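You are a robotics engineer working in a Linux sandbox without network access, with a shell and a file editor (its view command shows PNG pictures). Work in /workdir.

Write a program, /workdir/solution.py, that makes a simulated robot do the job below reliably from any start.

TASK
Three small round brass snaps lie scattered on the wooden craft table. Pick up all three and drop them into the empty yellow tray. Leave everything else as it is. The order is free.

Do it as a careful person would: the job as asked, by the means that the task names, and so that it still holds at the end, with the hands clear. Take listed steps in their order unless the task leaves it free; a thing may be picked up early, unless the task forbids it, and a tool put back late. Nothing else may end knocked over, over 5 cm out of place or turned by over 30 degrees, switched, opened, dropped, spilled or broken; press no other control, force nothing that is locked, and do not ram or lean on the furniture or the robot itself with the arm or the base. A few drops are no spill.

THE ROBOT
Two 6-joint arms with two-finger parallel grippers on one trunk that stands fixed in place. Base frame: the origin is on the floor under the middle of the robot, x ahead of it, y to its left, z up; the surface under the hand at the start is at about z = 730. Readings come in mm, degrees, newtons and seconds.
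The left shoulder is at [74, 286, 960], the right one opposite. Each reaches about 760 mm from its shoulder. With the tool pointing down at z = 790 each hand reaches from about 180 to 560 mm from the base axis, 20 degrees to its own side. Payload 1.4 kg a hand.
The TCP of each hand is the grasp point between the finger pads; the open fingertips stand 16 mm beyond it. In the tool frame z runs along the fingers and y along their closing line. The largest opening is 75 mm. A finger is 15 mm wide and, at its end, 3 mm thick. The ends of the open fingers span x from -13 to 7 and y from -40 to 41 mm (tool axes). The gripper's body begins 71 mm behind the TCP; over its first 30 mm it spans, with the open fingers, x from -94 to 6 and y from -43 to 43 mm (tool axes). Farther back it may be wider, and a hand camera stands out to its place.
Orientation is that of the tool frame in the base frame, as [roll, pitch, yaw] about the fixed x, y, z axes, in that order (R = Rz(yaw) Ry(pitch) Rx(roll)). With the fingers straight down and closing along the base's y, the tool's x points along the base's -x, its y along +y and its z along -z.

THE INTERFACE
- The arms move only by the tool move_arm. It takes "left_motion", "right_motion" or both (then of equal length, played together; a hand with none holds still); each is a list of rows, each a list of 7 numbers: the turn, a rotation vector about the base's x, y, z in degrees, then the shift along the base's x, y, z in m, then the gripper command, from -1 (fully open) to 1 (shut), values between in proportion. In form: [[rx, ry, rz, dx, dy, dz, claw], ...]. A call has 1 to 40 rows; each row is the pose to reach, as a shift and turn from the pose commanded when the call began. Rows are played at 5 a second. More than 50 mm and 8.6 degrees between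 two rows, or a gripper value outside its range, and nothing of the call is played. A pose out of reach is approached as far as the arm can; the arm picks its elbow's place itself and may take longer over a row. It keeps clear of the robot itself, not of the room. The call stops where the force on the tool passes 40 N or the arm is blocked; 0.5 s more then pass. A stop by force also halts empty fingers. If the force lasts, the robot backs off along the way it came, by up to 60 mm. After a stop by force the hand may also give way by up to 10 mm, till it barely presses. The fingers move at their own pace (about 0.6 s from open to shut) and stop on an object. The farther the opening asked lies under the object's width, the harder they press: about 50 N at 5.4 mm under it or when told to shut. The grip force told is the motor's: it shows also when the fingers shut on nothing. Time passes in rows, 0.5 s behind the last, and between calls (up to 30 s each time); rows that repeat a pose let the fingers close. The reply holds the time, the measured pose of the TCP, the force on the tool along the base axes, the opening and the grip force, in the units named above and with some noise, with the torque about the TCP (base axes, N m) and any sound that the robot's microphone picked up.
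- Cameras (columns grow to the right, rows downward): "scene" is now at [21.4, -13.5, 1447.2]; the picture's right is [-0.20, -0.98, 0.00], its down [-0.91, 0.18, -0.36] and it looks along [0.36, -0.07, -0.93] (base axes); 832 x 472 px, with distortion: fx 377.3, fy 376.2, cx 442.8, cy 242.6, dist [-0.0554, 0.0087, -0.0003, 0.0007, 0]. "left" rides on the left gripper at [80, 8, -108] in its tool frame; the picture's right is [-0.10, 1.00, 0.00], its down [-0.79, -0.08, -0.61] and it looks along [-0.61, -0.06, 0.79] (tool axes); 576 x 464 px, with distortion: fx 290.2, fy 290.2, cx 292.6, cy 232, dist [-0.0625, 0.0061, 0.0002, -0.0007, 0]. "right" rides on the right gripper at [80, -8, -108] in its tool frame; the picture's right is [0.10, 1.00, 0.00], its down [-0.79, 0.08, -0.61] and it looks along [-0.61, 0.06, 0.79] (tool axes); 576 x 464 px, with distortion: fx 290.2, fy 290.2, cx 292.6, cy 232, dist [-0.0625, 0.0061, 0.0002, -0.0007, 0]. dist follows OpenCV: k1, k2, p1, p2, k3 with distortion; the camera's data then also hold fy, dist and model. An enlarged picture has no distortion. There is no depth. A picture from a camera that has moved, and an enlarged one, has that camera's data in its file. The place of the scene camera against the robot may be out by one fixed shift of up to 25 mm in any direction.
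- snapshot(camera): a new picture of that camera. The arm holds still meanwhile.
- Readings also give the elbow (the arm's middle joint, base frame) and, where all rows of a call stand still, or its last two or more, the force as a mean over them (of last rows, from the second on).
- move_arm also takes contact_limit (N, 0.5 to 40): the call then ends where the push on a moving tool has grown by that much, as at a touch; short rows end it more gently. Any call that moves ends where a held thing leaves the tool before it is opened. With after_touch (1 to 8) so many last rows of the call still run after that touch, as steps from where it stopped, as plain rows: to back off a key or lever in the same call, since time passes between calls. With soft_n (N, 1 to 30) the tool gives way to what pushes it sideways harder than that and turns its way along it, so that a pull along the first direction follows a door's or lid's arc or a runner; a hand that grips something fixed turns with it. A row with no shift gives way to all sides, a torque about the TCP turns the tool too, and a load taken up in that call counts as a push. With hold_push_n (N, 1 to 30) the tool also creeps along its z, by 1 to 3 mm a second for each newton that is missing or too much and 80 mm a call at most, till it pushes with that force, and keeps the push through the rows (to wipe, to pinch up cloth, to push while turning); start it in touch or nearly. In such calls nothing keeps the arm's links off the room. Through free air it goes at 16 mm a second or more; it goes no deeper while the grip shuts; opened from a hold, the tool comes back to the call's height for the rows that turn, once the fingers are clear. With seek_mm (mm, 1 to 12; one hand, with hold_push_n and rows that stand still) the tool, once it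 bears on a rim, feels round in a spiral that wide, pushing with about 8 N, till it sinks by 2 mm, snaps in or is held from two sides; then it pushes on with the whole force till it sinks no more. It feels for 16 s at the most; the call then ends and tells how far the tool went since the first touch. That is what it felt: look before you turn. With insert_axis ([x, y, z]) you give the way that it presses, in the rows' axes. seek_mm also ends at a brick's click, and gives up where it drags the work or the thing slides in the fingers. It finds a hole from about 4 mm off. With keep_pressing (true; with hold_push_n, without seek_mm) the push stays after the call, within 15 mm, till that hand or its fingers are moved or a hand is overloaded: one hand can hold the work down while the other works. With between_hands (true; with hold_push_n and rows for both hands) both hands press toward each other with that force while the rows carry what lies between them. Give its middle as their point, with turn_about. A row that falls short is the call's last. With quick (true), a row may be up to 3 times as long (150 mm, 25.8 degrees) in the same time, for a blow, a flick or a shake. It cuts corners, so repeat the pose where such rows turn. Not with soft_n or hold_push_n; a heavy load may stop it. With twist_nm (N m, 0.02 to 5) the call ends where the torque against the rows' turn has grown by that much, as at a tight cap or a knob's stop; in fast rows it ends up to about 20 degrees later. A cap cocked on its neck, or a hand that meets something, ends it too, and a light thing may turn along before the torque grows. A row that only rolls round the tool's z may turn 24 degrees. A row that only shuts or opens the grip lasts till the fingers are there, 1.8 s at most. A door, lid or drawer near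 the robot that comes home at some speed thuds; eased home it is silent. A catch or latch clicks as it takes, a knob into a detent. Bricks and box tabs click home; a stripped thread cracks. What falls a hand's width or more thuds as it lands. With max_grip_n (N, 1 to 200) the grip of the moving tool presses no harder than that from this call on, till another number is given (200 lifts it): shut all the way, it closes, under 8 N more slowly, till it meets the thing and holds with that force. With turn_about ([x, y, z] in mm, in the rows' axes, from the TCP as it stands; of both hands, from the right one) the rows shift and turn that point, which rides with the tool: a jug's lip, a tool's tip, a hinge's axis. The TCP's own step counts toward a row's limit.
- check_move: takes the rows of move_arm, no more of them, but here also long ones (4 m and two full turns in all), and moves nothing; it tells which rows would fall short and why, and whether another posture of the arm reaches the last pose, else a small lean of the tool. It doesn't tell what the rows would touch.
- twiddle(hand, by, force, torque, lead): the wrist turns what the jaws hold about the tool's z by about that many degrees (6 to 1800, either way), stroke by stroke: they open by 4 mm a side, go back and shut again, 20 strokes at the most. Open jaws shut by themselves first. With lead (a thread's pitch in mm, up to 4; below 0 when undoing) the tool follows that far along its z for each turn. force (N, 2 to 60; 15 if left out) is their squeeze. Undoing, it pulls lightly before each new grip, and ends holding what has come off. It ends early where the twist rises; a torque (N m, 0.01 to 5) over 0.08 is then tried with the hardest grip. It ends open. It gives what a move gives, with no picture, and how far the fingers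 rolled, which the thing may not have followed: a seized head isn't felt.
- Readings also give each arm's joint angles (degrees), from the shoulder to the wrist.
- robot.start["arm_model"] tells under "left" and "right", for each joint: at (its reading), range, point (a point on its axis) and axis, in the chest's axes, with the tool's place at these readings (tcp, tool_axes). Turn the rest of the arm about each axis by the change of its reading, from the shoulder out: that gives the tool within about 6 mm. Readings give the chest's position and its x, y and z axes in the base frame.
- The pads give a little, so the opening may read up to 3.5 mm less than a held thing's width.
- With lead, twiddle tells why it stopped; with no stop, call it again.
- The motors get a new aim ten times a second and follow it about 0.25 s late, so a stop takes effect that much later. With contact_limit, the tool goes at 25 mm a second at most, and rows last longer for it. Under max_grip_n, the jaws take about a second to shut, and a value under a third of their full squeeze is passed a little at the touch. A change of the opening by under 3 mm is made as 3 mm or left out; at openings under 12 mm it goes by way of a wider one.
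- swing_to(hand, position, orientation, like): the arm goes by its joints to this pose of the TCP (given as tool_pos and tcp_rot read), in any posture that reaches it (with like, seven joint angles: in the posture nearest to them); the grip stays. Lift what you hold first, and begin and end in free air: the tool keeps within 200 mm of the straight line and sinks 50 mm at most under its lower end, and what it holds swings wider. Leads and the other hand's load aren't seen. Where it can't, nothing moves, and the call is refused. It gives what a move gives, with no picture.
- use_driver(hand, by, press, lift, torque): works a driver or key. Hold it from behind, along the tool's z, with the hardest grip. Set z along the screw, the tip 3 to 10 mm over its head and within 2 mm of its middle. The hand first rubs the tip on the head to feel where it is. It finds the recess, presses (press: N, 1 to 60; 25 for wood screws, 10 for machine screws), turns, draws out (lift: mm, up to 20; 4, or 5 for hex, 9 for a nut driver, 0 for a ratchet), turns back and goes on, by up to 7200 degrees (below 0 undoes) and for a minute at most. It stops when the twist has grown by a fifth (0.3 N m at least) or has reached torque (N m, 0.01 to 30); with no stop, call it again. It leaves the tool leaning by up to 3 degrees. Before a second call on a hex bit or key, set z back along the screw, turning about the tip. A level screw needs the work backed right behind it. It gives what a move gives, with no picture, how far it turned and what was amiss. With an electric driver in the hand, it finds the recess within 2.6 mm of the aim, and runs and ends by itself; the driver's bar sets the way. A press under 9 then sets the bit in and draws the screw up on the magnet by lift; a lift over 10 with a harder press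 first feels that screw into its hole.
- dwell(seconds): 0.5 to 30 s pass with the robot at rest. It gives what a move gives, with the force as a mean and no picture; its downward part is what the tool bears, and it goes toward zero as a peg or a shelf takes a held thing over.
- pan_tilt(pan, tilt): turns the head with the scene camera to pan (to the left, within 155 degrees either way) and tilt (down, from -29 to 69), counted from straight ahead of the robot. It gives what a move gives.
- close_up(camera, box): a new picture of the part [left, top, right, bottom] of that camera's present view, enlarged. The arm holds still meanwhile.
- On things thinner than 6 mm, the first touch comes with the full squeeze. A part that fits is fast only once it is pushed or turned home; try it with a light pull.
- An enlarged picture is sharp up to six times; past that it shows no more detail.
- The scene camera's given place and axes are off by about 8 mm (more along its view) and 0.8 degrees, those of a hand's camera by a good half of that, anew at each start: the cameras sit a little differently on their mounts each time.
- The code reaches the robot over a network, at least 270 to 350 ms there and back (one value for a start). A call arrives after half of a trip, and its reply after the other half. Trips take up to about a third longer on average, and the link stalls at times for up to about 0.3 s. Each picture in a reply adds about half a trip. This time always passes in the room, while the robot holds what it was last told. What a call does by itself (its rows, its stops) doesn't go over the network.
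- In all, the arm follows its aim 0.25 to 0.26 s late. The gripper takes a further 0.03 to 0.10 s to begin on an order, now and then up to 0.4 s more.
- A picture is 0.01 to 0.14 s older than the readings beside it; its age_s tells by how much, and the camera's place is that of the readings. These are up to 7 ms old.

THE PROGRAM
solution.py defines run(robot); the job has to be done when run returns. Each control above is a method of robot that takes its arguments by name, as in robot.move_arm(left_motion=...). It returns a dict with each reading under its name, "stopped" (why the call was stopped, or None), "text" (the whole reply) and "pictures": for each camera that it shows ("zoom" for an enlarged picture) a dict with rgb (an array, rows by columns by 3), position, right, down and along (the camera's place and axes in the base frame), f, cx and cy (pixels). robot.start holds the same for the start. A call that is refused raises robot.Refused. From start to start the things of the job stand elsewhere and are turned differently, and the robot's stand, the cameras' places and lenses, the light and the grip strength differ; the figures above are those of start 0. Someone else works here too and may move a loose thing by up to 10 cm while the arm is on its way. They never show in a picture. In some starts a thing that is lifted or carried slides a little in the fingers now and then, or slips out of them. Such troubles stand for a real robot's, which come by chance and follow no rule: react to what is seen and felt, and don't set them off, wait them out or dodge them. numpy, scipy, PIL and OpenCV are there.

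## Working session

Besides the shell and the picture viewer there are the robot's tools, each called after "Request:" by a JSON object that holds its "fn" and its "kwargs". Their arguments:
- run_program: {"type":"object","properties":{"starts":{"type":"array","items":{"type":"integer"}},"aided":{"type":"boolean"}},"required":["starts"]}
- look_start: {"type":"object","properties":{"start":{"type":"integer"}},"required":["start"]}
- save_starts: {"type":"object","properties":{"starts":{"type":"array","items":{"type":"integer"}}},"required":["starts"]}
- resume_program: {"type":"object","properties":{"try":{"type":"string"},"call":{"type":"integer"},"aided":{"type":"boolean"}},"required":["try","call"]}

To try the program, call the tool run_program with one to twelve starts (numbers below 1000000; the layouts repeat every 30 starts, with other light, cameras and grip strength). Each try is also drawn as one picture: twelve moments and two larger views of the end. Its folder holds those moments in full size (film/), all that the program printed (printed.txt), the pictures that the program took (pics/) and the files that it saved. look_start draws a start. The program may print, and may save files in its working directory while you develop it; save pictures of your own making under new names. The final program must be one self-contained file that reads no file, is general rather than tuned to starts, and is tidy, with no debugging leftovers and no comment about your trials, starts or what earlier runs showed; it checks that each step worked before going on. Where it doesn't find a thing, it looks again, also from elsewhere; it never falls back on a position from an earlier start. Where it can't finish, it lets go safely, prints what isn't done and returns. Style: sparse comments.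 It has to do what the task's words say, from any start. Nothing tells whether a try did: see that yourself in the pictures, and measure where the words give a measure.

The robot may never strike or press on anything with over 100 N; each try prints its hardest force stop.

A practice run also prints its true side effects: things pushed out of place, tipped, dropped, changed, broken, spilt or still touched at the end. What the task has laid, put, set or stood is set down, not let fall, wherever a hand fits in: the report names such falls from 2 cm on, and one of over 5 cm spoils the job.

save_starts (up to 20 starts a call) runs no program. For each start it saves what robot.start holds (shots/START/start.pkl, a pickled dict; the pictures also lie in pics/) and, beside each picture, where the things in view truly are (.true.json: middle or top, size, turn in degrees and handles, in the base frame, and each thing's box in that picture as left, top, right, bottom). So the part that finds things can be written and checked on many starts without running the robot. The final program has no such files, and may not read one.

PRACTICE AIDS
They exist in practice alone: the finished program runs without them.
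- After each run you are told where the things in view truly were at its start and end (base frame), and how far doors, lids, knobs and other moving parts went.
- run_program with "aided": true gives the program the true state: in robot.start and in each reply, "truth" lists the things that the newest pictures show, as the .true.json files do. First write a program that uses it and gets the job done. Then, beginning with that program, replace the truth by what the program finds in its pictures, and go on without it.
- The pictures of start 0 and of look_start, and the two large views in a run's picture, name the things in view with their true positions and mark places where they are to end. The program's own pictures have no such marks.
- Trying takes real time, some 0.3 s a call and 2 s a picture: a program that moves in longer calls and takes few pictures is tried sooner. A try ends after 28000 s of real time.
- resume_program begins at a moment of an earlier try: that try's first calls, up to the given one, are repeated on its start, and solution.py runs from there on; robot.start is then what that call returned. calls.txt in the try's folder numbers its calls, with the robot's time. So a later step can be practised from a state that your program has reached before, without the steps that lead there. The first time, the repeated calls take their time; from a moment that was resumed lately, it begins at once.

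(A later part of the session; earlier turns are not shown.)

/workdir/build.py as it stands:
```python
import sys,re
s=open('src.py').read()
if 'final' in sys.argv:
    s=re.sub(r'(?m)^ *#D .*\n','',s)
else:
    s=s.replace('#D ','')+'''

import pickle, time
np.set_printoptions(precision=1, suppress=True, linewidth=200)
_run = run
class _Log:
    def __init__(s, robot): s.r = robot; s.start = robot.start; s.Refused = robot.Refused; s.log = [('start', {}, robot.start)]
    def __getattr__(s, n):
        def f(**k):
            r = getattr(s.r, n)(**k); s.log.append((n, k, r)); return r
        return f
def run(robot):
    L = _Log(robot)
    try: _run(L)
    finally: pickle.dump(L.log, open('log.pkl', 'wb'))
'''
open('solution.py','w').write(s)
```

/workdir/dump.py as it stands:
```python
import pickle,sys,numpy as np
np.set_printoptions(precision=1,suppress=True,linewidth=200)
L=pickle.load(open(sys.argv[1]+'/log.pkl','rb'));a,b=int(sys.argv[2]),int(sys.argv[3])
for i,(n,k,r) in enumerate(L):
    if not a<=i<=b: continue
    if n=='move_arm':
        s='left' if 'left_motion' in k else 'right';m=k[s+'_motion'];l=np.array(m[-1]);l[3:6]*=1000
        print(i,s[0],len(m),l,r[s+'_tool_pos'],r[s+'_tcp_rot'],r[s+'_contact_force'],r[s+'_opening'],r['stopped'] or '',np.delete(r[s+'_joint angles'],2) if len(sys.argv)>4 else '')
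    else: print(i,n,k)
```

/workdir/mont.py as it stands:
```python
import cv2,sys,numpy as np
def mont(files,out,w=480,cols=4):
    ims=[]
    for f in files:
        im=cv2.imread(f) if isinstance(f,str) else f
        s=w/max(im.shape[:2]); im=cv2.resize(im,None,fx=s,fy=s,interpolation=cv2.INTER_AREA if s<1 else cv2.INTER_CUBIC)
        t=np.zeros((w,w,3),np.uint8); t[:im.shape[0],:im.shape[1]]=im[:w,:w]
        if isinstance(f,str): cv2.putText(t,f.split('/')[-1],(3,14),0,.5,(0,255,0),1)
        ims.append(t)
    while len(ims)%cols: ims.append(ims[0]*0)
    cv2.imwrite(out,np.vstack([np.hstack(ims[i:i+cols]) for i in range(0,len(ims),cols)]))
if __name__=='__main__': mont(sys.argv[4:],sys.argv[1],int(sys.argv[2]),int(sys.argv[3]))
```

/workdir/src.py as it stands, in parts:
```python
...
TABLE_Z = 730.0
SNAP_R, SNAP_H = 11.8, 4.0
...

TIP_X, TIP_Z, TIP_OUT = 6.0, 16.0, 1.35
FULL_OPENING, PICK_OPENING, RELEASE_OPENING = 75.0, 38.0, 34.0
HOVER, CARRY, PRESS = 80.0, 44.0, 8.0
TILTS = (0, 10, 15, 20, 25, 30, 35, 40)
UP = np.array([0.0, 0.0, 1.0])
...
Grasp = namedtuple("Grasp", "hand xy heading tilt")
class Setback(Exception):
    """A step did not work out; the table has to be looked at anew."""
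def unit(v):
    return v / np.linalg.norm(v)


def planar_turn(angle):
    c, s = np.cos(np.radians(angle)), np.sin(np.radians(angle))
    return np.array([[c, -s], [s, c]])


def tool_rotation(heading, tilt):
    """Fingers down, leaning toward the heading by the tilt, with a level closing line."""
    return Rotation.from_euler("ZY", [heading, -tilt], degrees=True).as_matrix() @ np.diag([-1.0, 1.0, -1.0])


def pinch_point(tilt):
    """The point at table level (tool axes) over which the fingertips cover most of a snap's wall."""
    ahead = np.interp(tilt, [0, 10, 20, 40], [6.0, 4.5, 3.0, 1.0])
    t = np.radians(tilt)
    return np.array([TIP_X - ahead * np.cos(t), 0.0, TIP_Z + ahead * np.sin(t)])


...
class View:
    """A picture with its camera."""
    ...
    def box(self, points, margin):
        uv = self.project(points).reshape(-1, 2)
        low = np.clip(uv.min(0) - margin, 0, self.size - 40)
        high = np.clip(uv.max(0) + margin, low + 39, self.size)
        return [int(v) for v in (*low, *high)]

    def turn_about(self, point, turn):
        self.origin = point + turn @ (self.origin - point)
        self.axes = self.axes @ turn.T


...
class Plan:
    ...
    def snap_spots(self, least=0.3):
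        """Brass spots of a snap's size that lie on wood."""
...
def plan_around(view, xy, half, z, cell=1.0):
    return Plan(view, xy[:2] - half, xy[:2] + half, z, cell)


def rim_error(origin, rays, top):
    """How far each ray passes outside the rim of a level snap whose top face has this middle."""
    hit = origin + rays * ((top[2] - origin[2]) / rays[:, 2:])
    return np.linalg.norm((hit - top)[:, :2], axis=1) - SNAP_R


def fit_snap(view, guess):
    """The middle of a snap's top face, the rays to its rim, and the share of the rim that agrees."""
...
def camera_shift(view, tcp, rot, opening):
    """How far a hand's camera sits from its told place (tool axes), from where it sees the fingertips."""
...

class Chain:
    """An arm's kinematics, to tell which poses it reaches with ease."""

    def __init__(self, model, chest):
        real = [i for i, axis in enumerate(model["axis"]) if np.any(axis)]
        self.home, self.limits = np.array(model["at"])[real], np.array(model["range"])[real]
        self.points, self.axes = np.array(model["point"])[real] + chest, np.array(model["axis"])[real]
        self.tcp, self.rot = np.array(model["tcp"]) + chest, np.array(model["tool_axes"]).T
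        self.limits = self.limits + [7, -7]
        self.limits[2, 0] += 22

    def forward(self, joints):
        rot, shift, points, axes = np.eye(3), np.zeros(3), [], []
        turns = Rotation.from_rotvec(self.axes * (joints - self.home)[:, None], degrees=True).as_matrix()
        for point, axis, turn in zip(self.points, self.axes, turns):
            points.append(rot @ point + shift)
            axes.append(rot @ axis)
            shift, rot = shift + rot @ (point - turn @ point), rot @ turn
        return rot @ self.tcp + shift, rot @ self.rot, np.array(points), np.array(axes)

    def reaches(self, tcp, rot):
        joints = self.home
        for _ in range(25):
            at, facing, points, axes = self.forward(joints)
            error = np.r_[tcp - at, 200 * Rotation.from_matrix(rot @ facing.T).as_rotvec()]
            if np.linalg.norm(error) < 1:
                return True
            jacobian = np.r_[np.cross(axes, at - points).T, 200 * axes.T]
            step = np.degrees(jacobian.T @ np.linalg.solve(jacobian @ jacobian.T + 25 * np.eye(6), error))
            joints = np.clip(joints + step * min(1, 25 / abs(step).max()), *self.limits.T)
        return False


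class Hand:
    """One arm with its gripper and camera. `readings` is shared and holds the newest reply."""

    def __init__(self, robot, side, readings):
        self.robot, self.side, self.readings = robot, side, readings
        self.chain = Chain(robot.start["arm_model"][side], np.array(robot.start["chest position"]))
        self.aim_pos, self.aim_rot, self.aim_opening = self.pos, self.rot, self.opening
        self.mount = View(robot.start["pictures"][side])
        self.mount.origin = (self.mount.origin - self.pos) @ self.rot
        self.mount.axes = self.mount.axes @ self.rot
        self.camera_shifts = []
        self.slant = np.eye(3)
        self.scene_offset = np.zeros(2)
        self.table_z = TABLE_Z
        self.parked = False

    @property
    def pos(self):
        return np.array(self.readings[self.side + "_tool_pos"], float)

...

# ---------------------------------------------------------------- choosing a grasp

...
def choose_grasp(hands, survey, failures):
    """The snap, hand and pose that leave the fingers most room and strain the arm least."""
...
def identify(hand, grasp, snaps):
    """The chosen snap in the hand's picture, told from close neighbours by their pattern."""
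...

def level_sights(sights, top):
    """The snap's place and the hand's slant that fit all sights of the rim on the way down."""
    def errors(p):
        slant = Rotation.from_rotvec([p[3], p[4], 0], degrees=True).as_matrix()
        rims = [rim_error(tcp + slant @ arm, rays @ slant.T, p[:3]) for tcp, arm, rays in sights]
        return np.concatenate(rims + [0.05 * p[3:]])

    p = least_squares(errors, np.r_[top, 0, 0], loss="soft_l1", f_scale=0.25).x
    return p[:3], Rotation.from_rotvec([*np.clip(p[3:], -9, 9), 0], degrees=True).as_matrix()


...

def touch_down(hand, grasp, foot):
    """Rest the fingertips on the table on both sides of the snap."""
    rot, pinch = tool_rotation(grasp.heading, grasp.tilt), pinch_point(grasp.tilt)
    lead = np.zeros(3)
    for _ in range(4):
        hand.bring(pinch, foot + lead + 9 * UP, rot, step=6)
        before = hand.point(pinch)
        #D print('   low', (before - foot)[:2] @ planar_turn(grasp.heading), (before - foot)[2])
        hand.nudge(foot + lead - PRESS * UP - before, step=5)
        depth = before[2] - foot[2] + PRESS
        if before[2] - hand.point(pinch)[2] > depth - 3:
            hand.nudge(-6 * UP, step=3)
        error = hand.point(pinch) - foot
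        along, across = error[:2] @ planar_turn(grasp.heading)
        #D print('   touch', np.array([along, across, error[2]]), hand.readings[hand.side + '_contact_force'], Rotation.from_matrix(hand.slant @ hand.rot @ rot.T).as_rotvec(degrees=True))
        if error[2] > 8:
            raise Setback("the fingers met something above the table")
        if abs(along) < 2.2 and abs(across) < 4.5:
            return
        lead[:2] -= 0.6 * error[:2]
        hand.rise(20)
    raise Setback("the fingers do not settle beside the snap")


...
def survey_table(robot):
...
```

```bash
cd /workdir && cp src.py src_v1.py && python3 - <<'EOF'
s=open('src.py').read()
a=s.index('class Chain:'); b=s.index('# ---------------------------------------------------------------- choosing a grasp')
new='''class Chain:
    """An arm's kinematics."""

    def __init__(self, model, chest):
        self.real = [i for i, axis in enumerate(model["axis"]) if np.any(axis)]
        self.home, self.limits = np.array(model["at"])[self.real], np.array(model["range"])[self.real]
        self.points, self.axes = np.array(model["point"])[self.real] + chest, np.array(model["axis"])[self.real]
        self.axes = self.axes / np.linalg.norm(self.axes, axis=1, keepdims=True)
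        self.tcp = np.array(model["tcp"]) + chest
        self.rot = Rotation.from_matrix(np.array(model["tool_axes"]).T).as_matrix()
        self.easy = self.limits + [10, -10]
        self.easy[2, 0] = LEAST_ELBOW

    def forward(self, joints):
        rot, shift, points, axes = np.eye(3), np.zeros(3), [], []
        turns = Rotation.from_rotvec(self.axes * (joints - self.home)[:, None], degrees=True).as_matrix()
        for point, axis, turn in zip(self.points, self.axes, turns):
            points.append(rot @ point + shift)
            axes.append(rot @ axis)
            shift, rot = shift + rot @ (point - turn @ point), rot @ turn
        return rot @ self.tcp + shift, rot @ self.rot, np.array(points), np.array(axes)

    def solve(self, tcp, rot, joints, limits):
        """The joint angles for a pose, or None."""
        for _ in range(30):
            at, facing, points, axes = self.forward(joints)
            error = np.r_[tcp - at, 200 * Rotation.from_matrix(rot @ facing.T).as_rotvec()]
            if np.linalg.norm(error) < 0.03:
                return joints
            jacobian = np.r_[np.cross(axes, at - points).T, 200 * axes.T]
            step = np.degrees(jacobian.T @ np.linalg.solve(jacobian @ jacobian.T + 25 * np.eye(6), error))
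            joints = np.clip(joints + step * min(1, 25 / abs(step).max()), *limits.T)
        return None

    def reaches(self, tcp, rot):
        return self.solve(tcp, rot, self.home, self.easy) is not None


def line(start, end, step):
    """Poses along the straight line between two poses, without the first."""
    shift, turn = end[0] - start[0], Rotation.from_matrix(end[1] @ start[1].T).as_rotvec()
    count = int(np.clip(np.ceil(max(np.linalg.norm(shift) / step, np.degrees(np.linalg.norm(turn)) / 6)), 1, 36))
    return [(start[0] + shift * share, Rotation.from_rotvec(turn * share).as_matrix() @ start[1])
            for share in np.arange(1, count + 1) / count]


class Hand:
    """One arm with its gripper and camera. `readings` is shared and holds the newest reply."""

    def __init__(self, robot, side, readings):
        self.robot, self.side, self.readings = robot, side, readings
        self.chain = Chain(robot.start["arm_model"][side], np.array(robot.start["chest position"]))
        self.aim, self.aim_opening = (self.pos, self.rot), self.opening
        self.lags = np.outer([-1, 1], JOINT_LAG)
        self.mount = View(robot.start["pictures"][side])
        self.mount.origin = (self.mount.origin - self.pos) @ self.rot
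        self.mount.axes = self.mount.axes @ self.rot
        self.camera_shifts = []
        self.slant = np.eye(3)
        self.scene_offset = np.zeros(2)
        self.table_z = TABLE_Z
        self.parked = False

    @property
    def pos(self):
        return np.array(self.readings[self.side + "_tool_pos"], float)

    @property
    def rot(self):
        return Rotation.from_euler("xyz", self.readings[self.side + "_tcp_rot"], degrees=True).as_matrix()

    @property
    def opening(self):
        return self.readings[self.side + "_opening"]

    def holds_snap(self):
        return 15 < self.opening < 2 * SNAP_R + 3 and self.readings[self.side + "_finger_force"] > 3

    def point(self, local):
        """Where a point of the tool is, with the slant that the readings miss."""
        return self.pos + self.slant @ self.rot @ local

    def bearing(self, xy):
        d = xy - self.chain.points[0, :2]
        return np.degrees(np.arctan2(d[1], d[0]))

    def reaches(self, xy, heading, tilt):
        rot = tool_rotation(heading, tilt)
        tcp = np.r_[xy + 12 * unit(xy - self.chain.points[0, :2]), TABLE_Z] - rot @ pinch_point(tilt)
        return self.chain.reaches(tcp, rot) and self.chain.reaches(tcp + HOVER * UP, rot)

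    def tray_tilt(self, xy, wanted):
        """The tilt nearest to the wanted one with which the hand gets to this place, or None."""
        order = sorted(TILTS, key=lambda tilt: abs(tilt - wanted))
        return next((tilt for tilt in order if self.reaches(xy, self.bearing(xy), tilt)), None)

    def joints_at(self, pose):
        now = np.array(self.readings[self.side + "_joint angles"])[self.chain.real]
        joints = self.chain.solve(*pose, now, self.chain.limits + [-3, 3])
        if joints is None:
            raise Setback(f"the {self.side} arm cannot take the pose")
        return joints

    def play(self, poses, opening=None, **options):
        if opening is not None:
            self.aim_opening = opening
        claw = float(np.clip(1 - 2 * self.aim_opening / FULL_OPENING, -1, 1))
        rows = [[*Rotation.from_matrix(rot @ self.aim[1].T).as_rotvec(degrees=True).tolist(),
                 *((pos - self.aim[0]) / 1000).tolist(), claw] for pos, rot in poses]
        self.parked = False
        self.readings.update(self.robot.move_arm(**{self.side + "_motion": rows}, **options))
        self.aim = poses[-1]
        if self.readings["stopped"]:
            self.aim = self.pos, self.rot
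            raise Setback(f"the {self.side} arm was stopped: {self.readings['stopped']}")

    def travel(self, pos, rot, opening=None):
        self.play(line(self.aim, (pos, rot), 40) + [(pos, rot)], opening)

    def steer(self, pos, rot, step, free=True):
        """Go straight to a pose, each joint aimed past its goal by what its friction keeps back."""
        start, goal = self.joints_at((self.pos, self.rot)), self.joints_at((pos, rot))
        lead = np.where(goal > start, self.lags[1], self.lags[0])
        idle = abs(goal - start) < 0.06
        lead[idle] = np.clip(self.joints_at(self.aim) - start, *(0.7 * self.lags))[idle]
        first, last = self.chain.forward(start + lead)[:2], self.chain.forward(goal + lead)[:2]
        self.play(line(self.aim, first, 40) + line(first, last, step) + [last])
        end = self.joints_at((self.pos, self.rot))
        #D self.trace.append((goal - start, end - start, lead, goal + lead - end, self.pos - pos, step, free))
        if free:
            for joint in np.flatnonzero(~idle & ((end - start) * np.sign(goal - start) > -0.05)):
                way = int(goal[joint] > start[joint])
                self.lags[way, joint] += 0.7 * np.clip(goal[joint] - end[joint], -0.5, 0.5)
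            self.lags = np.clip(self.lags, np.outer([-2.5, -0.5], JOINT_LAG), np.outer([0.5, 2.5], JOINT_LAG))

    def bring(self, local, target, rot, step, free=True):
        """Steer a point of the tool to a target, with the tool truly turned by rot."""
        self.steer(target - rot @ local, self.slant.T @ rot, step, free)

    def grip(self, opening, force=GRIP_FORCE):
        self.play([self.aim] * 4, opening, max_grip_n=force)

    def rise(self, height):
        """Go straight up till the fingertips are this far above the table."""
        for _ in range(3):
            missing = self.table_z + height - self.point(pinch_point(0))[2]
            if missing < 4:
                return
            self.steer(self.pos + missing * UP, self.rot, 12)

    def park(self):
        if not self.parked:
            self.rise(HOVER - 10)
            xy = np.array([320.0, 490.0 if self.side == "left" else -490.0])
            self.travel(np.r_[xy, 935.0], tool_rotation(self.bearing(xy), 0), PICK_OPENING)
            self.parked = True

    def look(self, close_on=None):
        """The hand's picture, or a close-up of a point and the fingertips, with the camera's place corrected."""
        if close_on is None:
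            view = View(self.robot.snapshot(camera=self.side)["pictures"][self.side])
        else:
            spot = (close_on - self.pos) @ self.slant @ self.rot
            points = [spot + d for d in ([18, 0, 0], [0, 18, 0], [0, -18, 0])] + [[-6, 26, 5], [-6, -26, 5]]
            view = View(self.robot.close_up(camera=self.side, box=self.mount.box(points, 20))["pictures"]["zoom"])
            shift = camera_shift(view, self.pos, self.rot, self.opening)
            if shift is not None and self.opening > 33:
                self.camera_shifts.append(shift)
        if self.camera_shifts:
            view.origin = view.origin + self.rot @ np.median(self.camera_shifts, axis=0)
        view.turn_about(self.pos, self.slant)
        return view


'''
s=s[:a]+new+s[b:]
s=s.replace('''        self.parked = False

    @property
    def pos''','''        self.parked = False
        #D self.trace = TRACE[side] = []

    @property
    def pos''')
s=s.replace('''TILTS = (0, 10''','''#D TRACE = {}
JOINT_LAG = np.array([0.2, 0.85, 0.6, 0.35, 0.25, 0.25])
LEAST_ELBOW = 42.0
GRIP_FORCE = 25.0
TILTS = (0, 10''')
s=s.replace("TIP_X, TIP_Z, TIP_OUT = 6.0, 16.0, 1.35","TIP_X, TIP_Z, TIP_OUT = 6.0, 16.0, 1.6")
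a=s.index('def level_sights'); b=s.index('def touch_down')
s=s[:a]+'''def level_fit(view, rays, top):
    """The snap's place and the turn of the view that fit the rim as a level circle."""
    def errors(p):
        turn = Rotation.from_rotvec([p[3], p[4], 0], degrees=True).as_matrix()
        return np.r_[rim_error(top + turn @ (view.origin - top), rays @ turn.T, p[:3]), 0.1 * p[3:]]

    p = least_squares(errors, np.r_[top, 0, 0], loss="soft_l1", f_scale=0.25).x
    turn = Rotation.from_rotvec([p[3], p[4], 0], degrees=True).as_matrix()
    return top + turn.T @ (p[:3] - top), p[3:]


def approach(hand, grasp, snaps):
    """Come down in stages, measuring the snap against the fingertips; gives its foot."""
    rot, pinch = tool_rotation(grasp.heading, grasp.tilt), pinch_point(grasp.tilt)
    start = np.r_[grasp.xy + hand.scene_offset, hand.table_z + HOVER + 5]
    hand.travel(start - rot @ pinch, hand.slant.T @ rot, PICK_OPENING)
    top, slants = identify(hand, grasp, snaps), []
    for height in (HOVER - 15, 40, 20):
        hand.bring(pinch, top + (height - SNAP_H) * UP, rot, step=10)
        view = hand.look(close_on=top)
        plan = plan_around(view, top, 60, top[2], cell=0.75)
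        spots = [spot for spot in plan.snap_spots(0.2) if np.linalg.norm(spot - top[:2]) < 16]
        if not spots:
            raise Setback("the snap has gone from under the hand")
        seen, rays, agreement = fit_snap(view, np.r_[spots[0], top[2]])
        if agreement < 0.6 or abs(seen[2] - SNAP_H - TABLE_Z) > 35:
            if slants and np.linalg.norm(spots[0] - top[:2]) < 3:
                continue
            raise Setback("the thing under the hand does not look like a snap")
        seen, turn = level_fit(view, rays, seen)
        slants.append(Rotation.from_matrix(hand.slant).as_rotvec(degrees=True)[:2] + turn)
        local = (seen - hand.pos) @ hand.slant
        hand.slant = Rotation.from_rotvec([*np.clip(np.mean(slants, axis=0), -8, 8), 0], degrees=True).as_matrix()
        seen = hand.pos + hand.slant @ local
        #D print('   sight', height, seen, round(agreement, 2), 'slant', slants[-1], 'shift', hand.camera_shifts[-1:], len(hand.camera_shifts))
        if len(slants) > 1 and np.linalg.norm(seen - top) > 9:
            raise Setback("the snap has moved")
        top = seen
    hand.table_z = top[2] - SNAP_H
    hand.scene_offset = top[:2] - grasp.xy
    return top - SNAP_H * UP


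'''+s[b:]
open('src.py','w').write(s)
b=open('build.py').read()
b=b.replace("    s=s.replace('#D ','')+'''","    if len(sys.argv)>1: s+=open(sys.argv[1]).read()\n    s=s.replace('#D ','')+'''").replace("pickle.dump(L.log, open('log.pkl', 'wb'))","pickle.dump(L.log, open('log.pkl', 'wb')); pickle.dump(TRACE, open('trace.pkl', 'wb'))")
open('build.py','w').write(b)
EOF
cat > exp1.py <<'EOF'

def run(robot):
    readings = dict(robot.start)
    hands = [Hand(robot, side, readings) for side in ("left", "right")]
    readings.update(robot.pan_tilt(pan=0, tilt=58))
    for hand in hands: hand.park()
    survey = survey_table(robot)
    grasp = choose_grasp(hands, survey, [])
    hand = grasp.hand
    print(grasp.hand.side, grasp.xy, grasp.tilt)
    TRACE['exp'] = []
    xy = grasp.xy
    for tilt, off in [(t, o) for o in (0, 4, -3, 7) for t in (5, 20, 32)]:
        g = Grasp(hand, xy, grasp.heading, tilt)
        rot, pinch = tool_rotation(g.heading, g.tilt), pinch_point(g.tilt)
        print('tilt', tilt, 'off', off)
        try:
            foot = approach(hand, g, [])
            fwd = np.r_[planar_turn(g.heading)[:, 0], 0]
            goal = foot - off * fwd
            for h in (9,):
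                hand.bring(pinch, goal + h * UP, rot, step=4)
                e = hand.point(pinch) - goal; print('   low', e[:2] @ planar_turn(g.heading), e[2])
            rec = dict(tilt=tilt, off=off, foot=foot, heading=g.heading)
            def shot(name):
                v = hand.look(close_on=hand.point(pinch) if name in ('lift',) else foot + 4 * UP)
                rec[name] = (v.__dict__.copy(), hand.pos, hand.rot, hand.slant, hand.opening, len(robot.log))
                rec[name][0]['rgb'] = v.rgb.astype(np.uint8)
            shot('low')
            hand.bring(pinch, goal - 5 * UP, rot, step=3, free=False)
            e = hand.point(pinch) - goal; print('   touch', e[:2] @ planar_turn(g.heading), e[2], readings[hand.side + '_contact_force'])
            shot('touch')
            hand.grip(0, 6)
            print('   soft', hand.opening, readings[hand.side + '_finger_force'], (hand.point(pinch) - goal))
            hand.grip(0, 25)
            print('   firm', hand.opening, readings[hand.side + '_finger_force'])
            down = hand.pos, hand.rot
            hand.rise(25)
            print('   lift', hand.opening, readings[hand.side + '_finger_force'])
            shot('lift')
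            TRACE['exp'].append(rec)
            hand.steer(down[0] - 2 * UP, down[1], 5, free=False)
            hand.grip(PICK_OPENING)
            hand.rise(60)
            xy = goal[:2] - hand.scene_offset
        except Setback as e:
            print('setback', e)
            hand.grip(PICK_OPENING); hand.park()
            survey = survey_table(robot)
            xy = min(survey.snaps, key=lambda s: np.linalg.norm(s - xy))
EOF
python3 build.py exp1.py && python3 -c "import solution"
```

```text
(no output)
```

Request:
{"fn": "run_program", "kwargs": {"starts": [0,11]}}

```text
start 0: the program ran to its end; ended at 395 s after 236 calls; force stops 1, the hardest at 40 N; side effects: none; picture: runs/007_start0/film.png
truly, at the start (base frame, mm): brass snap middle [492.0, 209.0, 732.0], turned 62.0 degrees; badge tray middle [466.0, -8.0, 742.0], turned 64.0 degrees; brass snap middle [443.0, -193.0, 732.0], turned -138.0 degrees; brass snap middle [367.0, -366.0, 732.0], turned -154.0 degrees; pin back middle [626.0, -284.0, 736.0], turned 0.0 degrees; pin back middle [625.0, -215.0, 736.0], turned 0.0 degrees; leather tag middle [631.0, -400.0, 731.0], turned 0.0 degrees; pin back tray middle [660.0, -250.0, 740.0], turned -90.0 degrees; leather tag middle [631.0, -455.0, 731.0], turned 4.0 degrees; pin back middle [695.0, -286.0, 736.0], turned 0.0 degrees; leather tag middle [631.0, -510.0, 731.0], turned 8.0 degrees; pin back middle [696.0, -216.0, 736.0], turned 0.0 degrees; plotter pen middle [650.0, -50.0, 763.0], turned 0.0 degrees; pen cup middle [650.0, -50.0, 745.0], turned 0.0 degrees
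truly, at the end (base frame, mm): brass snap middle [492.0, 209.0, 732.0], turned 62.0 degrees; badge tray middle [466.0, -8.0, 742.0], turned 64.0 degrees; brass snap middle [443.0, -193.0, 732.0], turned -138.0 degrees; brass snap middle [398.0, -362.0, 732.0], turned -173.0 degrees; leather tag middle [631.0, -400.0, 731.0], turned 0.0 degrees; pin back middle [626.0, -284.0, 736.0], turned 0.0 degrees; leather tag middle [631.0, -455.0, 731.0], turned 4.0 degrees; pin back middle [625.0, -215.0, 736.0], turned 0.0 degrees; leather tag middle [631.0, -510.0, 731.0], turned 8.0 degrees; pin back tray middle [660.0, -250.0, 740.0], turned -90.0 degrees; pin back middle [695.0, -286.0, 736.0], turned 0.0 degrees; pin back middle [696.0, -216.0, 736.0], turned 0.0 degrees; thread cone middle [630.0, 550.0, 762.0], turned 0.0 degrees; full bobbin middle [645.0, 418.0, 740.0], turned 0.0 degrees; plotter pen middle [650.0, -50.0, 763.0], turned 0.0 degrees; empty bobbin middle [645.0, 370.0, 740.0], turned 0.0 degrees
[1.9 1.9] shift [array([ 3.4, -1. , -1.6])] 25
   low [1.4 0.2] 10.247165245160772
   touch [ 1.4 -0.3] 1.6497679082101513 [0.8, 0.6, 6.3]
   soft 21.6 6.2 [2.1 0.6 1.5]
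   firm 21.3 22.9
   lift 21.3 22.3
tilt 20 off -3
   sight 65.0 [ 389.4 -363.6  735.2] 0.98 slant [2.4 2. ] shift [array([ 2.5, -0.7, -0.6])] 26
   sight 40 [ 389.7 -363.7  735.1] 0.99 slant [2.2 1.8] shift [array([ 2.8, -0.8, -0.8])] 27
   sight 20 [ 389.5 -365.2  735.1] 0.97 slant [2.3 1.8] shift [array([ 2.8, -0.8, -1.1])] 28
   low [-2.3  0.1] 7.899441834175491
   touch [-2.4 -0.1] 0.39063856941550057 [-5.7, 1.9, 8.8]
   soft 35.9 3.8 [-2.3  0.5  0.4]
   firm 21.3 24.7
   lift 21.3 24.2
tilt 32 off -3
   sight 65.0 [ 390.5 -365.4  737.8] 0.98 slant [2.6 1.6] shift [array([ 2.8, -0.7, -0.9])] 30
   sight 40 [ 390.7 -364.6  737.7] 0.98 slant [2.7 1.6] shift [array([ 3. , -0.8, -0.8])] 31
   sight 20 [ 390.1 -364.9  737.5] 0.97 slant [2.6 1.6] shift [array([ 2.8, -0.6, -0.9])] 32
   low [ 2.3 -0. ] 9.778687862651282
   touch [1.  0.4] 0.30830238174030455 [-4.1, 1.1, 10.6]
   soft 35.9 4.3 [ 1.1 -0.3  0.2]
   firm 21.3 24.5
   lift 21.3 24.2
tilt 5 off 7
   sight 65.0 [ 392.2 -362.7  732.2] 0.95 slant [3.  2.6] shift [array([ 3.2, -0.8, -1.4])] 34
   sight 40 [ 392.4 -363.8  732.4] 0.94 slant [2.4 2.2] shift [array([ 3.2, -0.8, -1.3])] 35
   sight 20 [ 392.7 -364.4  732.1] 0.97 slant [1.9 1.9] shift [array([ 3.1, -0.9, -1.5])] 36
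   low [-0.8 -0.2] 8.39739666769185
   touch [-0.4  0.1] 1.2916180300400129 [-5.0, 1.3, 5.7]
   soft 21.6 6.0 [1.  1.6 1.2]
   firm 21.3 22.6
   lift 21.3 22.2
tilt 20 off 7
   sight 65.0 [ 395.3 -361.7  735. ] 0.98 slant [2.3 1.8] shift [array([ 2.8, -0.3, -1.2])] 37
   sight 40 [ 395.7 -361.6  735. ] 0.99 slant [2.3 1.7] shift [array([ 3.1, -0.9, -0.9])] 38
   sight 20 [ 395.3 -362.6  734.8] 0.99 slant [2.2 1.7] shift [array([ 2.8, -0.1, -1.4])] 39
   low [-0.1 -1. ] 9.212947274789485
   touch [-0.4 -0.3] 0.8070096009479357 [-2.9, 0.2, 8.2]
   soft 30.4 3.4 [-0.4 -0.7  0.8]
   firm 21.1 21.4
   lift 21.1 20.9
tilt 32 off 7
   sight 65.0 [ 395.6 -363.6  737.6] 1.0 slant [2.6 1.5] shift [array([ 2.9, -0.8, -1.2])] 41
   sight 40 [ 395.6 -362.8  737.8] 0.97 slant [2.7 1.6] shift [array([ 3.2, -0.7, -1.1])] 42
   sight 20 [ 395.1 -363.1  737.5] 0.97 slant [2.5 1.6] shift [array([ 3. , -0.6, -1.4])] 43
   low [-0.5  0.4] 8.597000169439298
   touch [ 0.5 -0.1] 0.04334326865057392 [-3.0, 0.1, 10.6]
   soft 33.0 4.1 [ 0.3 -1.2  0.2]
   firm 21.1 23.2
   lift 21.1 23.5

start 11: the program ran to its end; ended at 348 s after 233 calls; force stops 0; side effects: none; picture: runs/007_start11/film.png
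truly, at the start (base frame, mm): brass snap middle [529.0, 256.0, 732.0], turned -87.0 degrees; badge tray middle [490.0, -69.0, 742.0], turned 38.0 degrees; brass snap middle [632.0, -193.0, 732.0], turned -91.0 degrees; brass snap middle [588.0, -275.0, 732.0], turned 170.0 degrees
truly, at the end (base frame, mm): brass snap middle [498.0, 270.0, 732.0], turned -116.0 degrees; badge tray middle [490.0, -69.0, 742.0], turned 38.0 degrees; brass snap middle [632.0, -193.0, 732.0], turned -91.0 degrees; brass snap middle [588.0, -275.0, 732.0], turned 170.0 degrees; badge shell middle [725.0, 235.0, 736.0], turned 0.0 degrees; badge shell middle [726.0, 166.0, 736.0], turned 0.0 degrees; empty bobbin middle [746.0, 373.0, 740.0], turned 0.0 degrees; shell tray middle [760.0, 200.0, 740.0], turned -90.0 degrees; empty bobbin middle [745.0, 420.0, 740.0], turned 0.0 degrees; badge shell middle [796.0, 234.0, 736.0], turned 0.0 degrees; bobbin tray middle [770.0, 420.0, 737.0], turned -90.0 degrees; empty bobbin middle [795.0, 371.0, 740.0], turned 0.0 degrees; full bobbin middle [745.0, 468.0, 740.0], turned 0.0 degrees; badge shell middle [795.0, 164.0, 736.0], turned 0.0 degrees; full bobbin middle [796.0, 419.0, 740.0], turned 0.0 degrees; full bobbin middle [797.0, 468.0, 740.0], turned 0.0 degrees
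 4.8]
   soft 21.8 4.7 [1.7 0.8 1.3]
   firm 21.1 22.3
   lift 21.1 22.0
tilt 20 off -3
   sight 65.0 [541.5 266.7 732.8] 0.96 slant [0.6 1.2] shift [array([-0.3, -0.7,  1.1])] 22
   sight 40 [541.3 266.8 733.2] 0.99 slant [0.1 1. ] shift [array([-0.3, -0.8,  1.8])] 23
   sight 20 [541.6 266.6 733.2] 0.99 slant [0.  0.9] shift [array([ 0. , -0.8,  1.3])] 24
   low [0.7 0.2] 9.434107183082006
   touch [ 3.  -0.6] 1.1288952003415034 [-6.4, -0.8, 3.1]
   soft 0.0 1.3 [ 6.2 -0.9  1.1]
   firm 0.0 1.7
   lift 0.0 0.9
solution.py:232: RuntimeWarning: divide by zero encountered in scalar divide
  shift = [TIP_X, 0, TIP_Z] - (opening + 2 * TIP_OUT) / gap[1] * (np.mean(tips, axis=0) - origin) - origin
tilt 32 off -3
   sight 65.0 [534.5 270.  734.3] 0.96 slant [-0.   1.1] shift [array([-0. , -1.2,  1.2])] 26
   sight 40 [533.9 269.7 733.4] 0.98 slant [-0.1  1.1] shift [array([-0.1, -1. ,  0.5])] 27
   sight 20 [533.5 267.8 733.6] 0.96 slant [-0.  1.] shift [array([-0.2, -0.6,  0.7])] 28
   low [-1.4  0.7] 7.405007506483571
   touch [-0.6  0.3] 0.7228518277435114 [-4.1, 1.3, 6.1]
   soft 0.0 1.1 [5.  0.2 0.9]
   firm 0.0 1.2
   lift 0.0 0.0
tilt 5 off 7
   sight 65.0 [493.9 266.6 732.3] 0.97 slant [0.3 1.2] shift [array([ 0.1, -1.1,  0.9])] 30
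   sight 40 [493.6 268.  732.3] 0.99 slant [0.3 0.7] shift [array([ 0.1, -0.9,  0.8])] 31
   sight 20 [493.3 268.1 732.5] 0.99 slant [0.3 0.6] shift [array([ 0.1, -1.1,  1.2])] 32
   low [-0.2 -0.7] 7.863863221777592
   touch [-3.4 -0.4] 0.45900158680649383 [-3.4, -0.7, 3.4]
   soft 21.8 5.0 [-1.9  1.5  0.6]
   firm 21.4 22.3
   lift 21.4 22.8
tilt 20 off 7
   sight 65.0 [497.  270.8 732.6] 0.96 slant [0.4 1.2] shift [array([ 0. , -0.9,  0.7])] 34
   sight 40 [496.4 270.2 732.7] 0.97 slant [-0.   0.9] shift [array([ 0.1, -0.6,  0.7])] 35
   sight 20 [496.3 267.9 732.8] 0.98 slant [-0.3  0.9] shift [array([-0.2, -0.8,  0.8])] 36
   low [1.2 0.5] 9.119435519599278
   touch [-0.4  0. ] 0.7046581774375227 [-1.0, 0.0, 6.2]
   soft 21.4 7.0 [ 2.9 -0.1  0.8]
   firm 21.1 22.9
   lift 21.1 22.6
tilt 32 off 7
   sight 65.0 [497.8 268.7 733.5] 0.98 slant [0.2 1. ] shift [array([-0.5, -0.8,  1.5])] 38
   sight 40 [497.7 269.6 733.6] 0.97 slant [0.2 1. ] shift [array([-0.1, -0.8,  1. ])] 39
   sight 20 [497.2 270.  733.6] 0.97 slant [0.  0.9] shift [array([-0.2, -0.9,  1.1])] 40
   low [-0.5 -0.5] 9.834380744878445
   touch [-1.5 -0.6] 0.4076106930390324 [-2.7, -0.1, 7.5]
   soft 21.8 5.3 [2.8 0.3 0.5]
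   firm 21.1 22.4
   lift 21.1 22.1
```

```bash
cd /workdir && for s in 0 11; do echo == $s; grep -v sight runs/007_start$s/printed.txt | tr -d '\n' | sed 's/tilt/\ntilt/g' | sed -E 's/([0-9]\.[0-9])[0-9]+/\1/g; s/ +/ /g' | cut -c1-200; echo; done
```

```text
== 0
right [ 362. -372.] 0
tilt 5 off 0 low [-1.7 -0.6] 8.4 touch [-1.9 0.7] 1.2 [-1.8, -0.7, 7.0] soft 23.1 7.1 [-0.7 2.5 1.1] firm 22.9 22.2 lift 22.6 22.8
tilt 20 off 0 low [-0.7 0. ] 9.1 touch [-0.7 -0.2] 0.2 [-3.9, 1.0, 11.2] soft 32.8 3.8 [-0.7 -1. 0.1] firm 22.6 24.3 lift 22.6 24.4
tilt 32 off 0 low [-1.7 0.2] 8.3 touch [-0.7 -1. ] -0.0 [-4.0, 1.7, 11.9] soft 35.6 5.5 [-1.1 -1.6 0. ] firm 22.6 22.4 lift 22.6 22.0setback the right arm was stopped: stopped in row 7 (right hand): t
tilt 5 off 4 low [ 0. -0.5] 9.2 touch [0.8 0.4] 1.3 [-1.7, -0.8, 6.8] soft 24.7 3.2 [2.1 2.5 1.3] firm 22.6 24.9 lift 22.6 23.9
tilt 20 off 4 low [ 0.4 -0.4] 8.9 touch [-0.7 -0.3] 0.5 [-3.1, 1.1, 9.6] soft 33.3 4.4 [-0.9 -1.4 0.4] firm 22.6 24.2 lift 22.6 24.0
tilt 32 off 4 low [-0. -0.6] 8.4 touch [ 0.1 -0.1] -0.1 [-3.5, 0.3, 11.1] soft 35.4 4.1 [-0.1 -0.7 0. ] firm 21.1 23.8 lift 21.1 24.0
tilt 5 off -3 low [1.4 0.2] 10.2 touch [ 1.4 -0.3] 1.6 [0.8, 0.6, 6.3] soft 21.6 6.2 [2.1 0.6 1.5] firm 21.3 22.9 lift 21.3 22.3
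tilt 20 off -3 low [-2.3 0.1] 7.8 touch [-2.4 -0.1] 0.3 [-5.7, 1.9, 8.8] soft 35.9 3.8 [-2.3 0.5 0.4] firm 21.3 24.7 lift 21.3 24.2
tilt 32 off -3 low [ 2.3 -0. ] 9.7 touch [1. 0.4] 0.3 [-4.1, 1.1, 10.6] soft 35.9 4.3 [ 1.1 -0.3 0.2] firm 21.3 24.5 lift 21.3 24.2
tilt 5 off 7 low [-0.8 -0.2] 8.3 touch [-0.4 0.1] 1.2 [-5.0, 1.3, 5.7] soft 21.6 6.0 [1. 1.6 1.2] firm 21.3 22.6 lift 21.3 22.2
tilt 20 off 7 low [-0.1 -1. ] 9.2 touch [-0.4 -0.3] 0.8 [-2.9, 0.2, 8.2] soft 30.4 3.4 [-0.4 -0.7 0.8] firm 21.1 21.4 lift 21.1 20.9
tilt 32 off 7 low [-0.5 0.4] 8.5 touch [ 0.5 -0.1] 0.0 [-3.0, 0.1, 10.6] soft 33.0 4.1 [ 0.3 -1.2 0.2] firm 21.1 23.2 lift 21.1 23.5

== 11
left [546.5 267. ] 10
tilt 5 off 0 low [-0.1 0.4] 9.1 touch [-0.9 -1. ] 0.9 [-3.9, -0.2, 4.1] soft 22.8 6.6 [0.1 0.9 0.8] firm 22.4 21.2 lift 22.4 21.4
tilt 20 off 0 low [-3.5 0.5] 5.7 touch [-3. 0.3] 0.8 [-0.9, 0.0, 6.2] soft 22.4 8.6 [4.1 0.4 1.2] firm 22.4 21.0 lift 22.4 21.8
tilt 32 off 0 low [ 1.3 -0.1] 10.5 touch [ 1.4 -0.3] 0.7 [0.2, 0.0, 6.0] soft 22.1 6.5 [ 4.7 -0.2 1.1] firm 21.8 21.0 lift 21.8 22.2
tilt 5 off 4 low [ 0.6 -0.6] 9.4 touch [-0.4 0.2] 0.9 [-5.3, 0.4, 4.1] soft 22.4 9.8 [0.8 1. 0.7] firm 22.1 21.4 lift 22.1 21.7
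tilt 20 off 4 low [-0.6 0.8] 7.4 touch [0.4 0.6] 0.7 [-0.4, 0.0, 5.2] soft 21.8 6.1 [1.8 0.3 0.9] firm 21.4 21.7 lift 21.4 22.2
tilt 32 off 4 low [-0.1 0.5] 9.6 touch [-2.1 -0.1] 0.4 [-5.9, -0.1, 6.6] soft 21.8 5.8 [3.5 0.1 0.7] firm 21.1 22.2 lift 21.1 22.1
tilt 5 off -3 low [3.6 0.6] 11.5 touch [1.2 0.1] 1.4 [3.5, -0.9, 4.8] soft 21.8 4.7 [1.7 0.8 1.3] firm 21.1 22.3 lift 21.1 22.0
tilt 20 off -3 low [0.7 0.2] 9.4 touch [ 3. -0.6] 1.1 [-6.4, -0.8, 3.1] soft 0.0 1.3 [ 6.2 -0.9 1.1] firm 0.0 1.7 lift 0.0 0.9solution.py:232: RuntimeWarning: divide by zero encountered in scalar divi
tilt 32 off -3 low [-1.4 0.7] 7.4 touch [-0.6 0.3] 0.7 [-4.1, 1.3, 6.1] soft 0.0 1.1 [5. 0.2 0.9] firm 0.0 1.2 lift 0.0 0.0
tilt 5 off 7 low [-0.2 -0.7] 7.8 touch [-3.4 -0.4] 0.4 [-3.4, -0.7, 3.4] soft 21.8 5.0 [-1.9 1.5 0.6] firm 21.4 22.3 lift 21.4 22.8
tilt 20 off 7 low [1.2 0.5] 9.1 touch [-0.4 0. ] 0.7 [-1.0, 0.0, 6.2] soft 21.4 7.0 [ 2.9 -0.1 0.8] firm 21.1 22.9 lift 21.1 22.6
tilt 32 off 7 low [-0.5 -0.5] 9.8 touch [-1.5 -0.6] 0.4 [-2.7, -0.1, 7.5] soft 21.8 5.3 [2.8 0.3 0.5] firm 21.1 22.4 lift 21.1 22.1
```

```bash
cd /workdir && grep -h setback runs/007_start0/printed.txt | cut -c1-300; python3 - <<'EOF'
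import pickle,numpy as np,cv2
from mont import mont
L=pickle.load(open('runs/007_start0/log.pkl','rb'))
for i,(n,k,r) in enumerate(L):
    if n=='move_arm' and r['stopped']: print(i)
ims=[]
for s in (0,11):
    T=pickle.load(open(f'runs/007_start{s}/trace.pkl','rb'))
    for name in ('touch','lift'):
        for rec in T['exp'][:3]+T['exp'][-3:]:
            im=cv2.cvtColor(rec[name][0]['rgb'],cv2.COLOR_RGB2BGR).copy()
            cv2.putText(im,f"{s} {name} t{rec['tilt']} o{rec['off']}",(5,40),0,1.3,(0,255,0),3)
            ims.append(im)
mont(ims,'pics/m.png',260,6)
EOF
```

```text
setback the right arm was stopped: stopped in row 7 (right hand): the force on the tool passed its limit at 40 N (the readings are from after the stop); the commanded pose is now the measured one
60
```

View /workdir/pics/m.png

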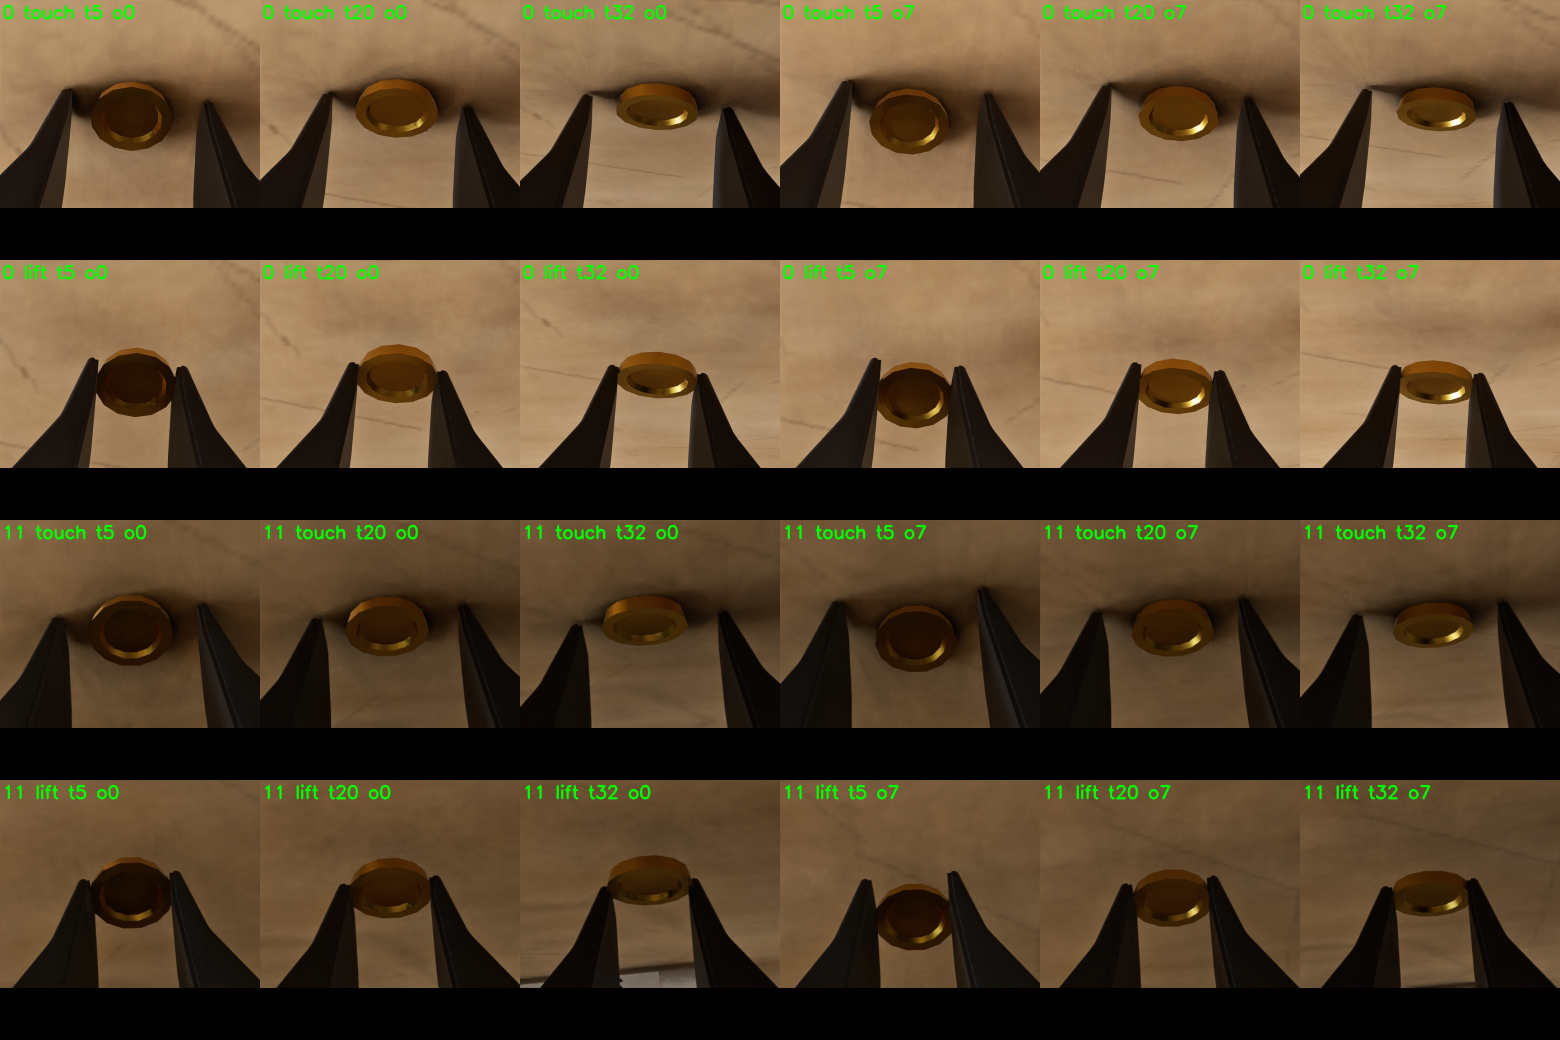

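```bash
cd /workdir && python3 dump.py runs/007_start0 53 62 j | cut -c1-220; python3 - <<'EOF'
import pickle,numpy as np,sys
sys.path.insert(0,'.')
import solution as S
from scipy.spatial.transform import Rotation as R
np.set_printoptions(precision=2,suppress=True,linewidth=200)
for s,side in ((0,'right'),(11,'left')):
    L=pickle.load(open(f'runs/007_start{s}/log.pkl','rb'));st=L[0][2]
    C=S.Chain(st['arm_model'][side],np.array(st['chest position']))
    pose=lambda r:(np.array(r[side+'_tool_pos']),R.from_euler('xyz',r[side+'_tcp_rot'],degrees=True).as_matrix())
    p,Q=pose(st);lag=[];tau=[]
    for n,k,r in L:
        if n=='move_arm' and side+'_motion' in k:
            l=np.array(k[side+'_motion'][-1]);p=p+l[3:6]*1000;Q=R.from_rotvec(l[:3],degrees=True).as_matrix()@Q
            if r['stopped']: p,Q=pose(r);continue
            q0=np.delete(r[side+'_joint angles'],2);q=C.solve(*pose(r),q0,C.limits);qa=C.solve(p,Q,q0,C.limits)
            at,_,P,A=C.forward(q);J=np.r_[np.cross(A,at-P).T/1000,A.T]
            lag.append(qa-q);tau.append(J.T@np.r_[r[side+'_contact_force'],r[side+'_torque']])
    lag=np.array(lag);tau=np.array(tau)
    for j in range(6):
        c=np.polyfit(lag[:,j],tau[:,j],1);print(s,j,c,np.std(tau[:,j]-np.polyval(c,lag[:,j])).round(2),lag[:,j].std().round(2))
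    T=pickle.load(open(f'runs/007_start{s}/trace.pkl','rb'))[side]
    for j in range(6):
        for sg in (-1,1):
            v=np.array([t[3][j] for t in T if t[6] and t[1][j]*sg>0.15]);
            if len(v): print('  j',j,sg,len(v),'lag',np.percentile(v,[10,50,90]))
EOF
```

```text
53 close_up {'camera': 'right', 'box': [217, 141, 363, 255]}
54 r 7 [  0.4  -0.3  -0.2   1.6  -1.6 -13.1  -0. ] [365.1, -366.8, 750.2] [-177.1, 34.1, 167.9] [-4.0, 1.7, 11.9] 37.7  [-10.5  21.3 149.4 -24.7  93.8   1.3]
55 close_up {'camera': 'right', 'box': [217, 155, 363, 255]}
56 r 4 [0. 0. 0. 0. 0. 0. 1.] [364.9, -367.6, 750.3] [-176.9, 34.2, 168.0] [-4.6, 1.2, 13.3] 35.6  [-10.6  21.3 149.6 -25.   93.9   1.2]
57 r 4 [0. 0. 0. 0. 0. 0. 1.] [367.5, -367.7, 750.5] [-176.9, 34.8, 168.0] [-5.0, 1.0, 7.5] 22.6  [-10.5  21.5 149.6 -25.9  94.    1.2]
58 r 4 [-0.6 -1.7 -0.2  6.8 -2.3 32.8  1. ] [368.5, -368.0, 772.5] [-177.0, 35.1, 167.8] [0.5, -1.3, -2.9] 22.6  [-10.5  15.6 148.9 -19.4  94.    1.4]
59 close_up {'camera': 'right', 'box': [217, 146, 363, 255]}
60 r 7 [ -0.1   1.2   0.4  -6.1   1.  -29.9   1. ] [367.5, -367.8, 751.3] [-176.8, 34.8, 168.2] [1.1, 0.0, -0.8] 22.6 stopped in row 7 (right hand): the force on the tool passed its limit at 40 N (the readings are from a
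61 r 4 [ 0.  0.  0.  0.  0.  0. -0.] [367.6, -367.7, 751.5] [-176.8, 34.9, 168.2] [-0.1, 0.4, -0.2] 37.7  [-10.5  21.3 149.6 -25.7  93.9   1.1]
62 r 8 [-0.2 -0.7 -0.   2.3 -0.5 69.7 -0. ] [366.1, -367.7, 816.6] [-176.9, 34.8, 168.1] [-3.7, 0.8, -1.4] 37.7  [-10.6   4.4 146.2  -5.4  93.9   1.1]
0 0 [-0.63  0.03] 0.19 0.14
0 1 [-1.07 -0.1 ] 0.47 0.8
0 2 [-1.23 -0.05] 0.57 0.36
0 3 [-0.15  0.04] 0.41 0.66
0 4 [-0.14  0.03] 0.11 0.31
0 5 [-0.12 -0.  ] 0.05 0.23
  j 0 -1 14 lag [-0.07  0.    0.16]
  j 0 1 19 lag [-0.05  0.18  0.31]
  j 1 -1 24 lag [-0.75 -0.61 -0.42]
  j 1 1 48 lag [0.34 0.49 0.68]
  j 2 -1 29 lag [-0.7  -0.44 -0.26]
  j 2 1 42 lag [-0.05  0.2   0.5 ]
  j 3 -1 48 lag [-0.53 -0.16  0.09]
  j 3 1 24 lag [0.02 0.29 0.57]
  j 4 -1 16 lag [-0.22 -0.02  0.32]
  j 4 1 18 lag [0.01 0.25 0.4 ]
  j 5 -1 13 lag [-0.24 -0.13  0.08]
  j 5 1 17 lag [0.11 0.3  0.55]
11 0 [-0.44 -0.01] 0.26 0.12
11 1 [-0.76 -0.12] 0.88 0.87
11 2 [-1.25 -0.07] 0.97 0.5
11 3 [0.15 0.15] 0.8 0.61
11 4 [-0.03  0.01] 0.09 0.19
11 5 [-0.08  0.  ] 0.04 0.2
  j 0 -1 18 lag [-0.29 -0.15  0.02]
  j 0 1 10 lag [-0.03  0.05  0.16]
  j 1 -1 29 lag [-1.15 -0.86 -0.67]
  j 1 1 43 lag [0.41 0.6  0.85]
  j 2 -1 28 lag [-0.94 -0.53 -0.19]
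  j 2 1 40 lag [-0.24  0.14  0.55]
  j 3 -1 48 lag [-0.57 -0.17  0.18]
  j 3 1 24 lag [0.08 0.41 0.85]
  j 4 -1 19 lag [-0.3  -0.2  -0.05]
  j 4 1 8 lag [-0.04  0.09  0.2 ]
  j 5 -1 11 lag [-0.24 -0.07 -0.01]
  j 5 1 9 lag [0.07 0.21 0.36]
```

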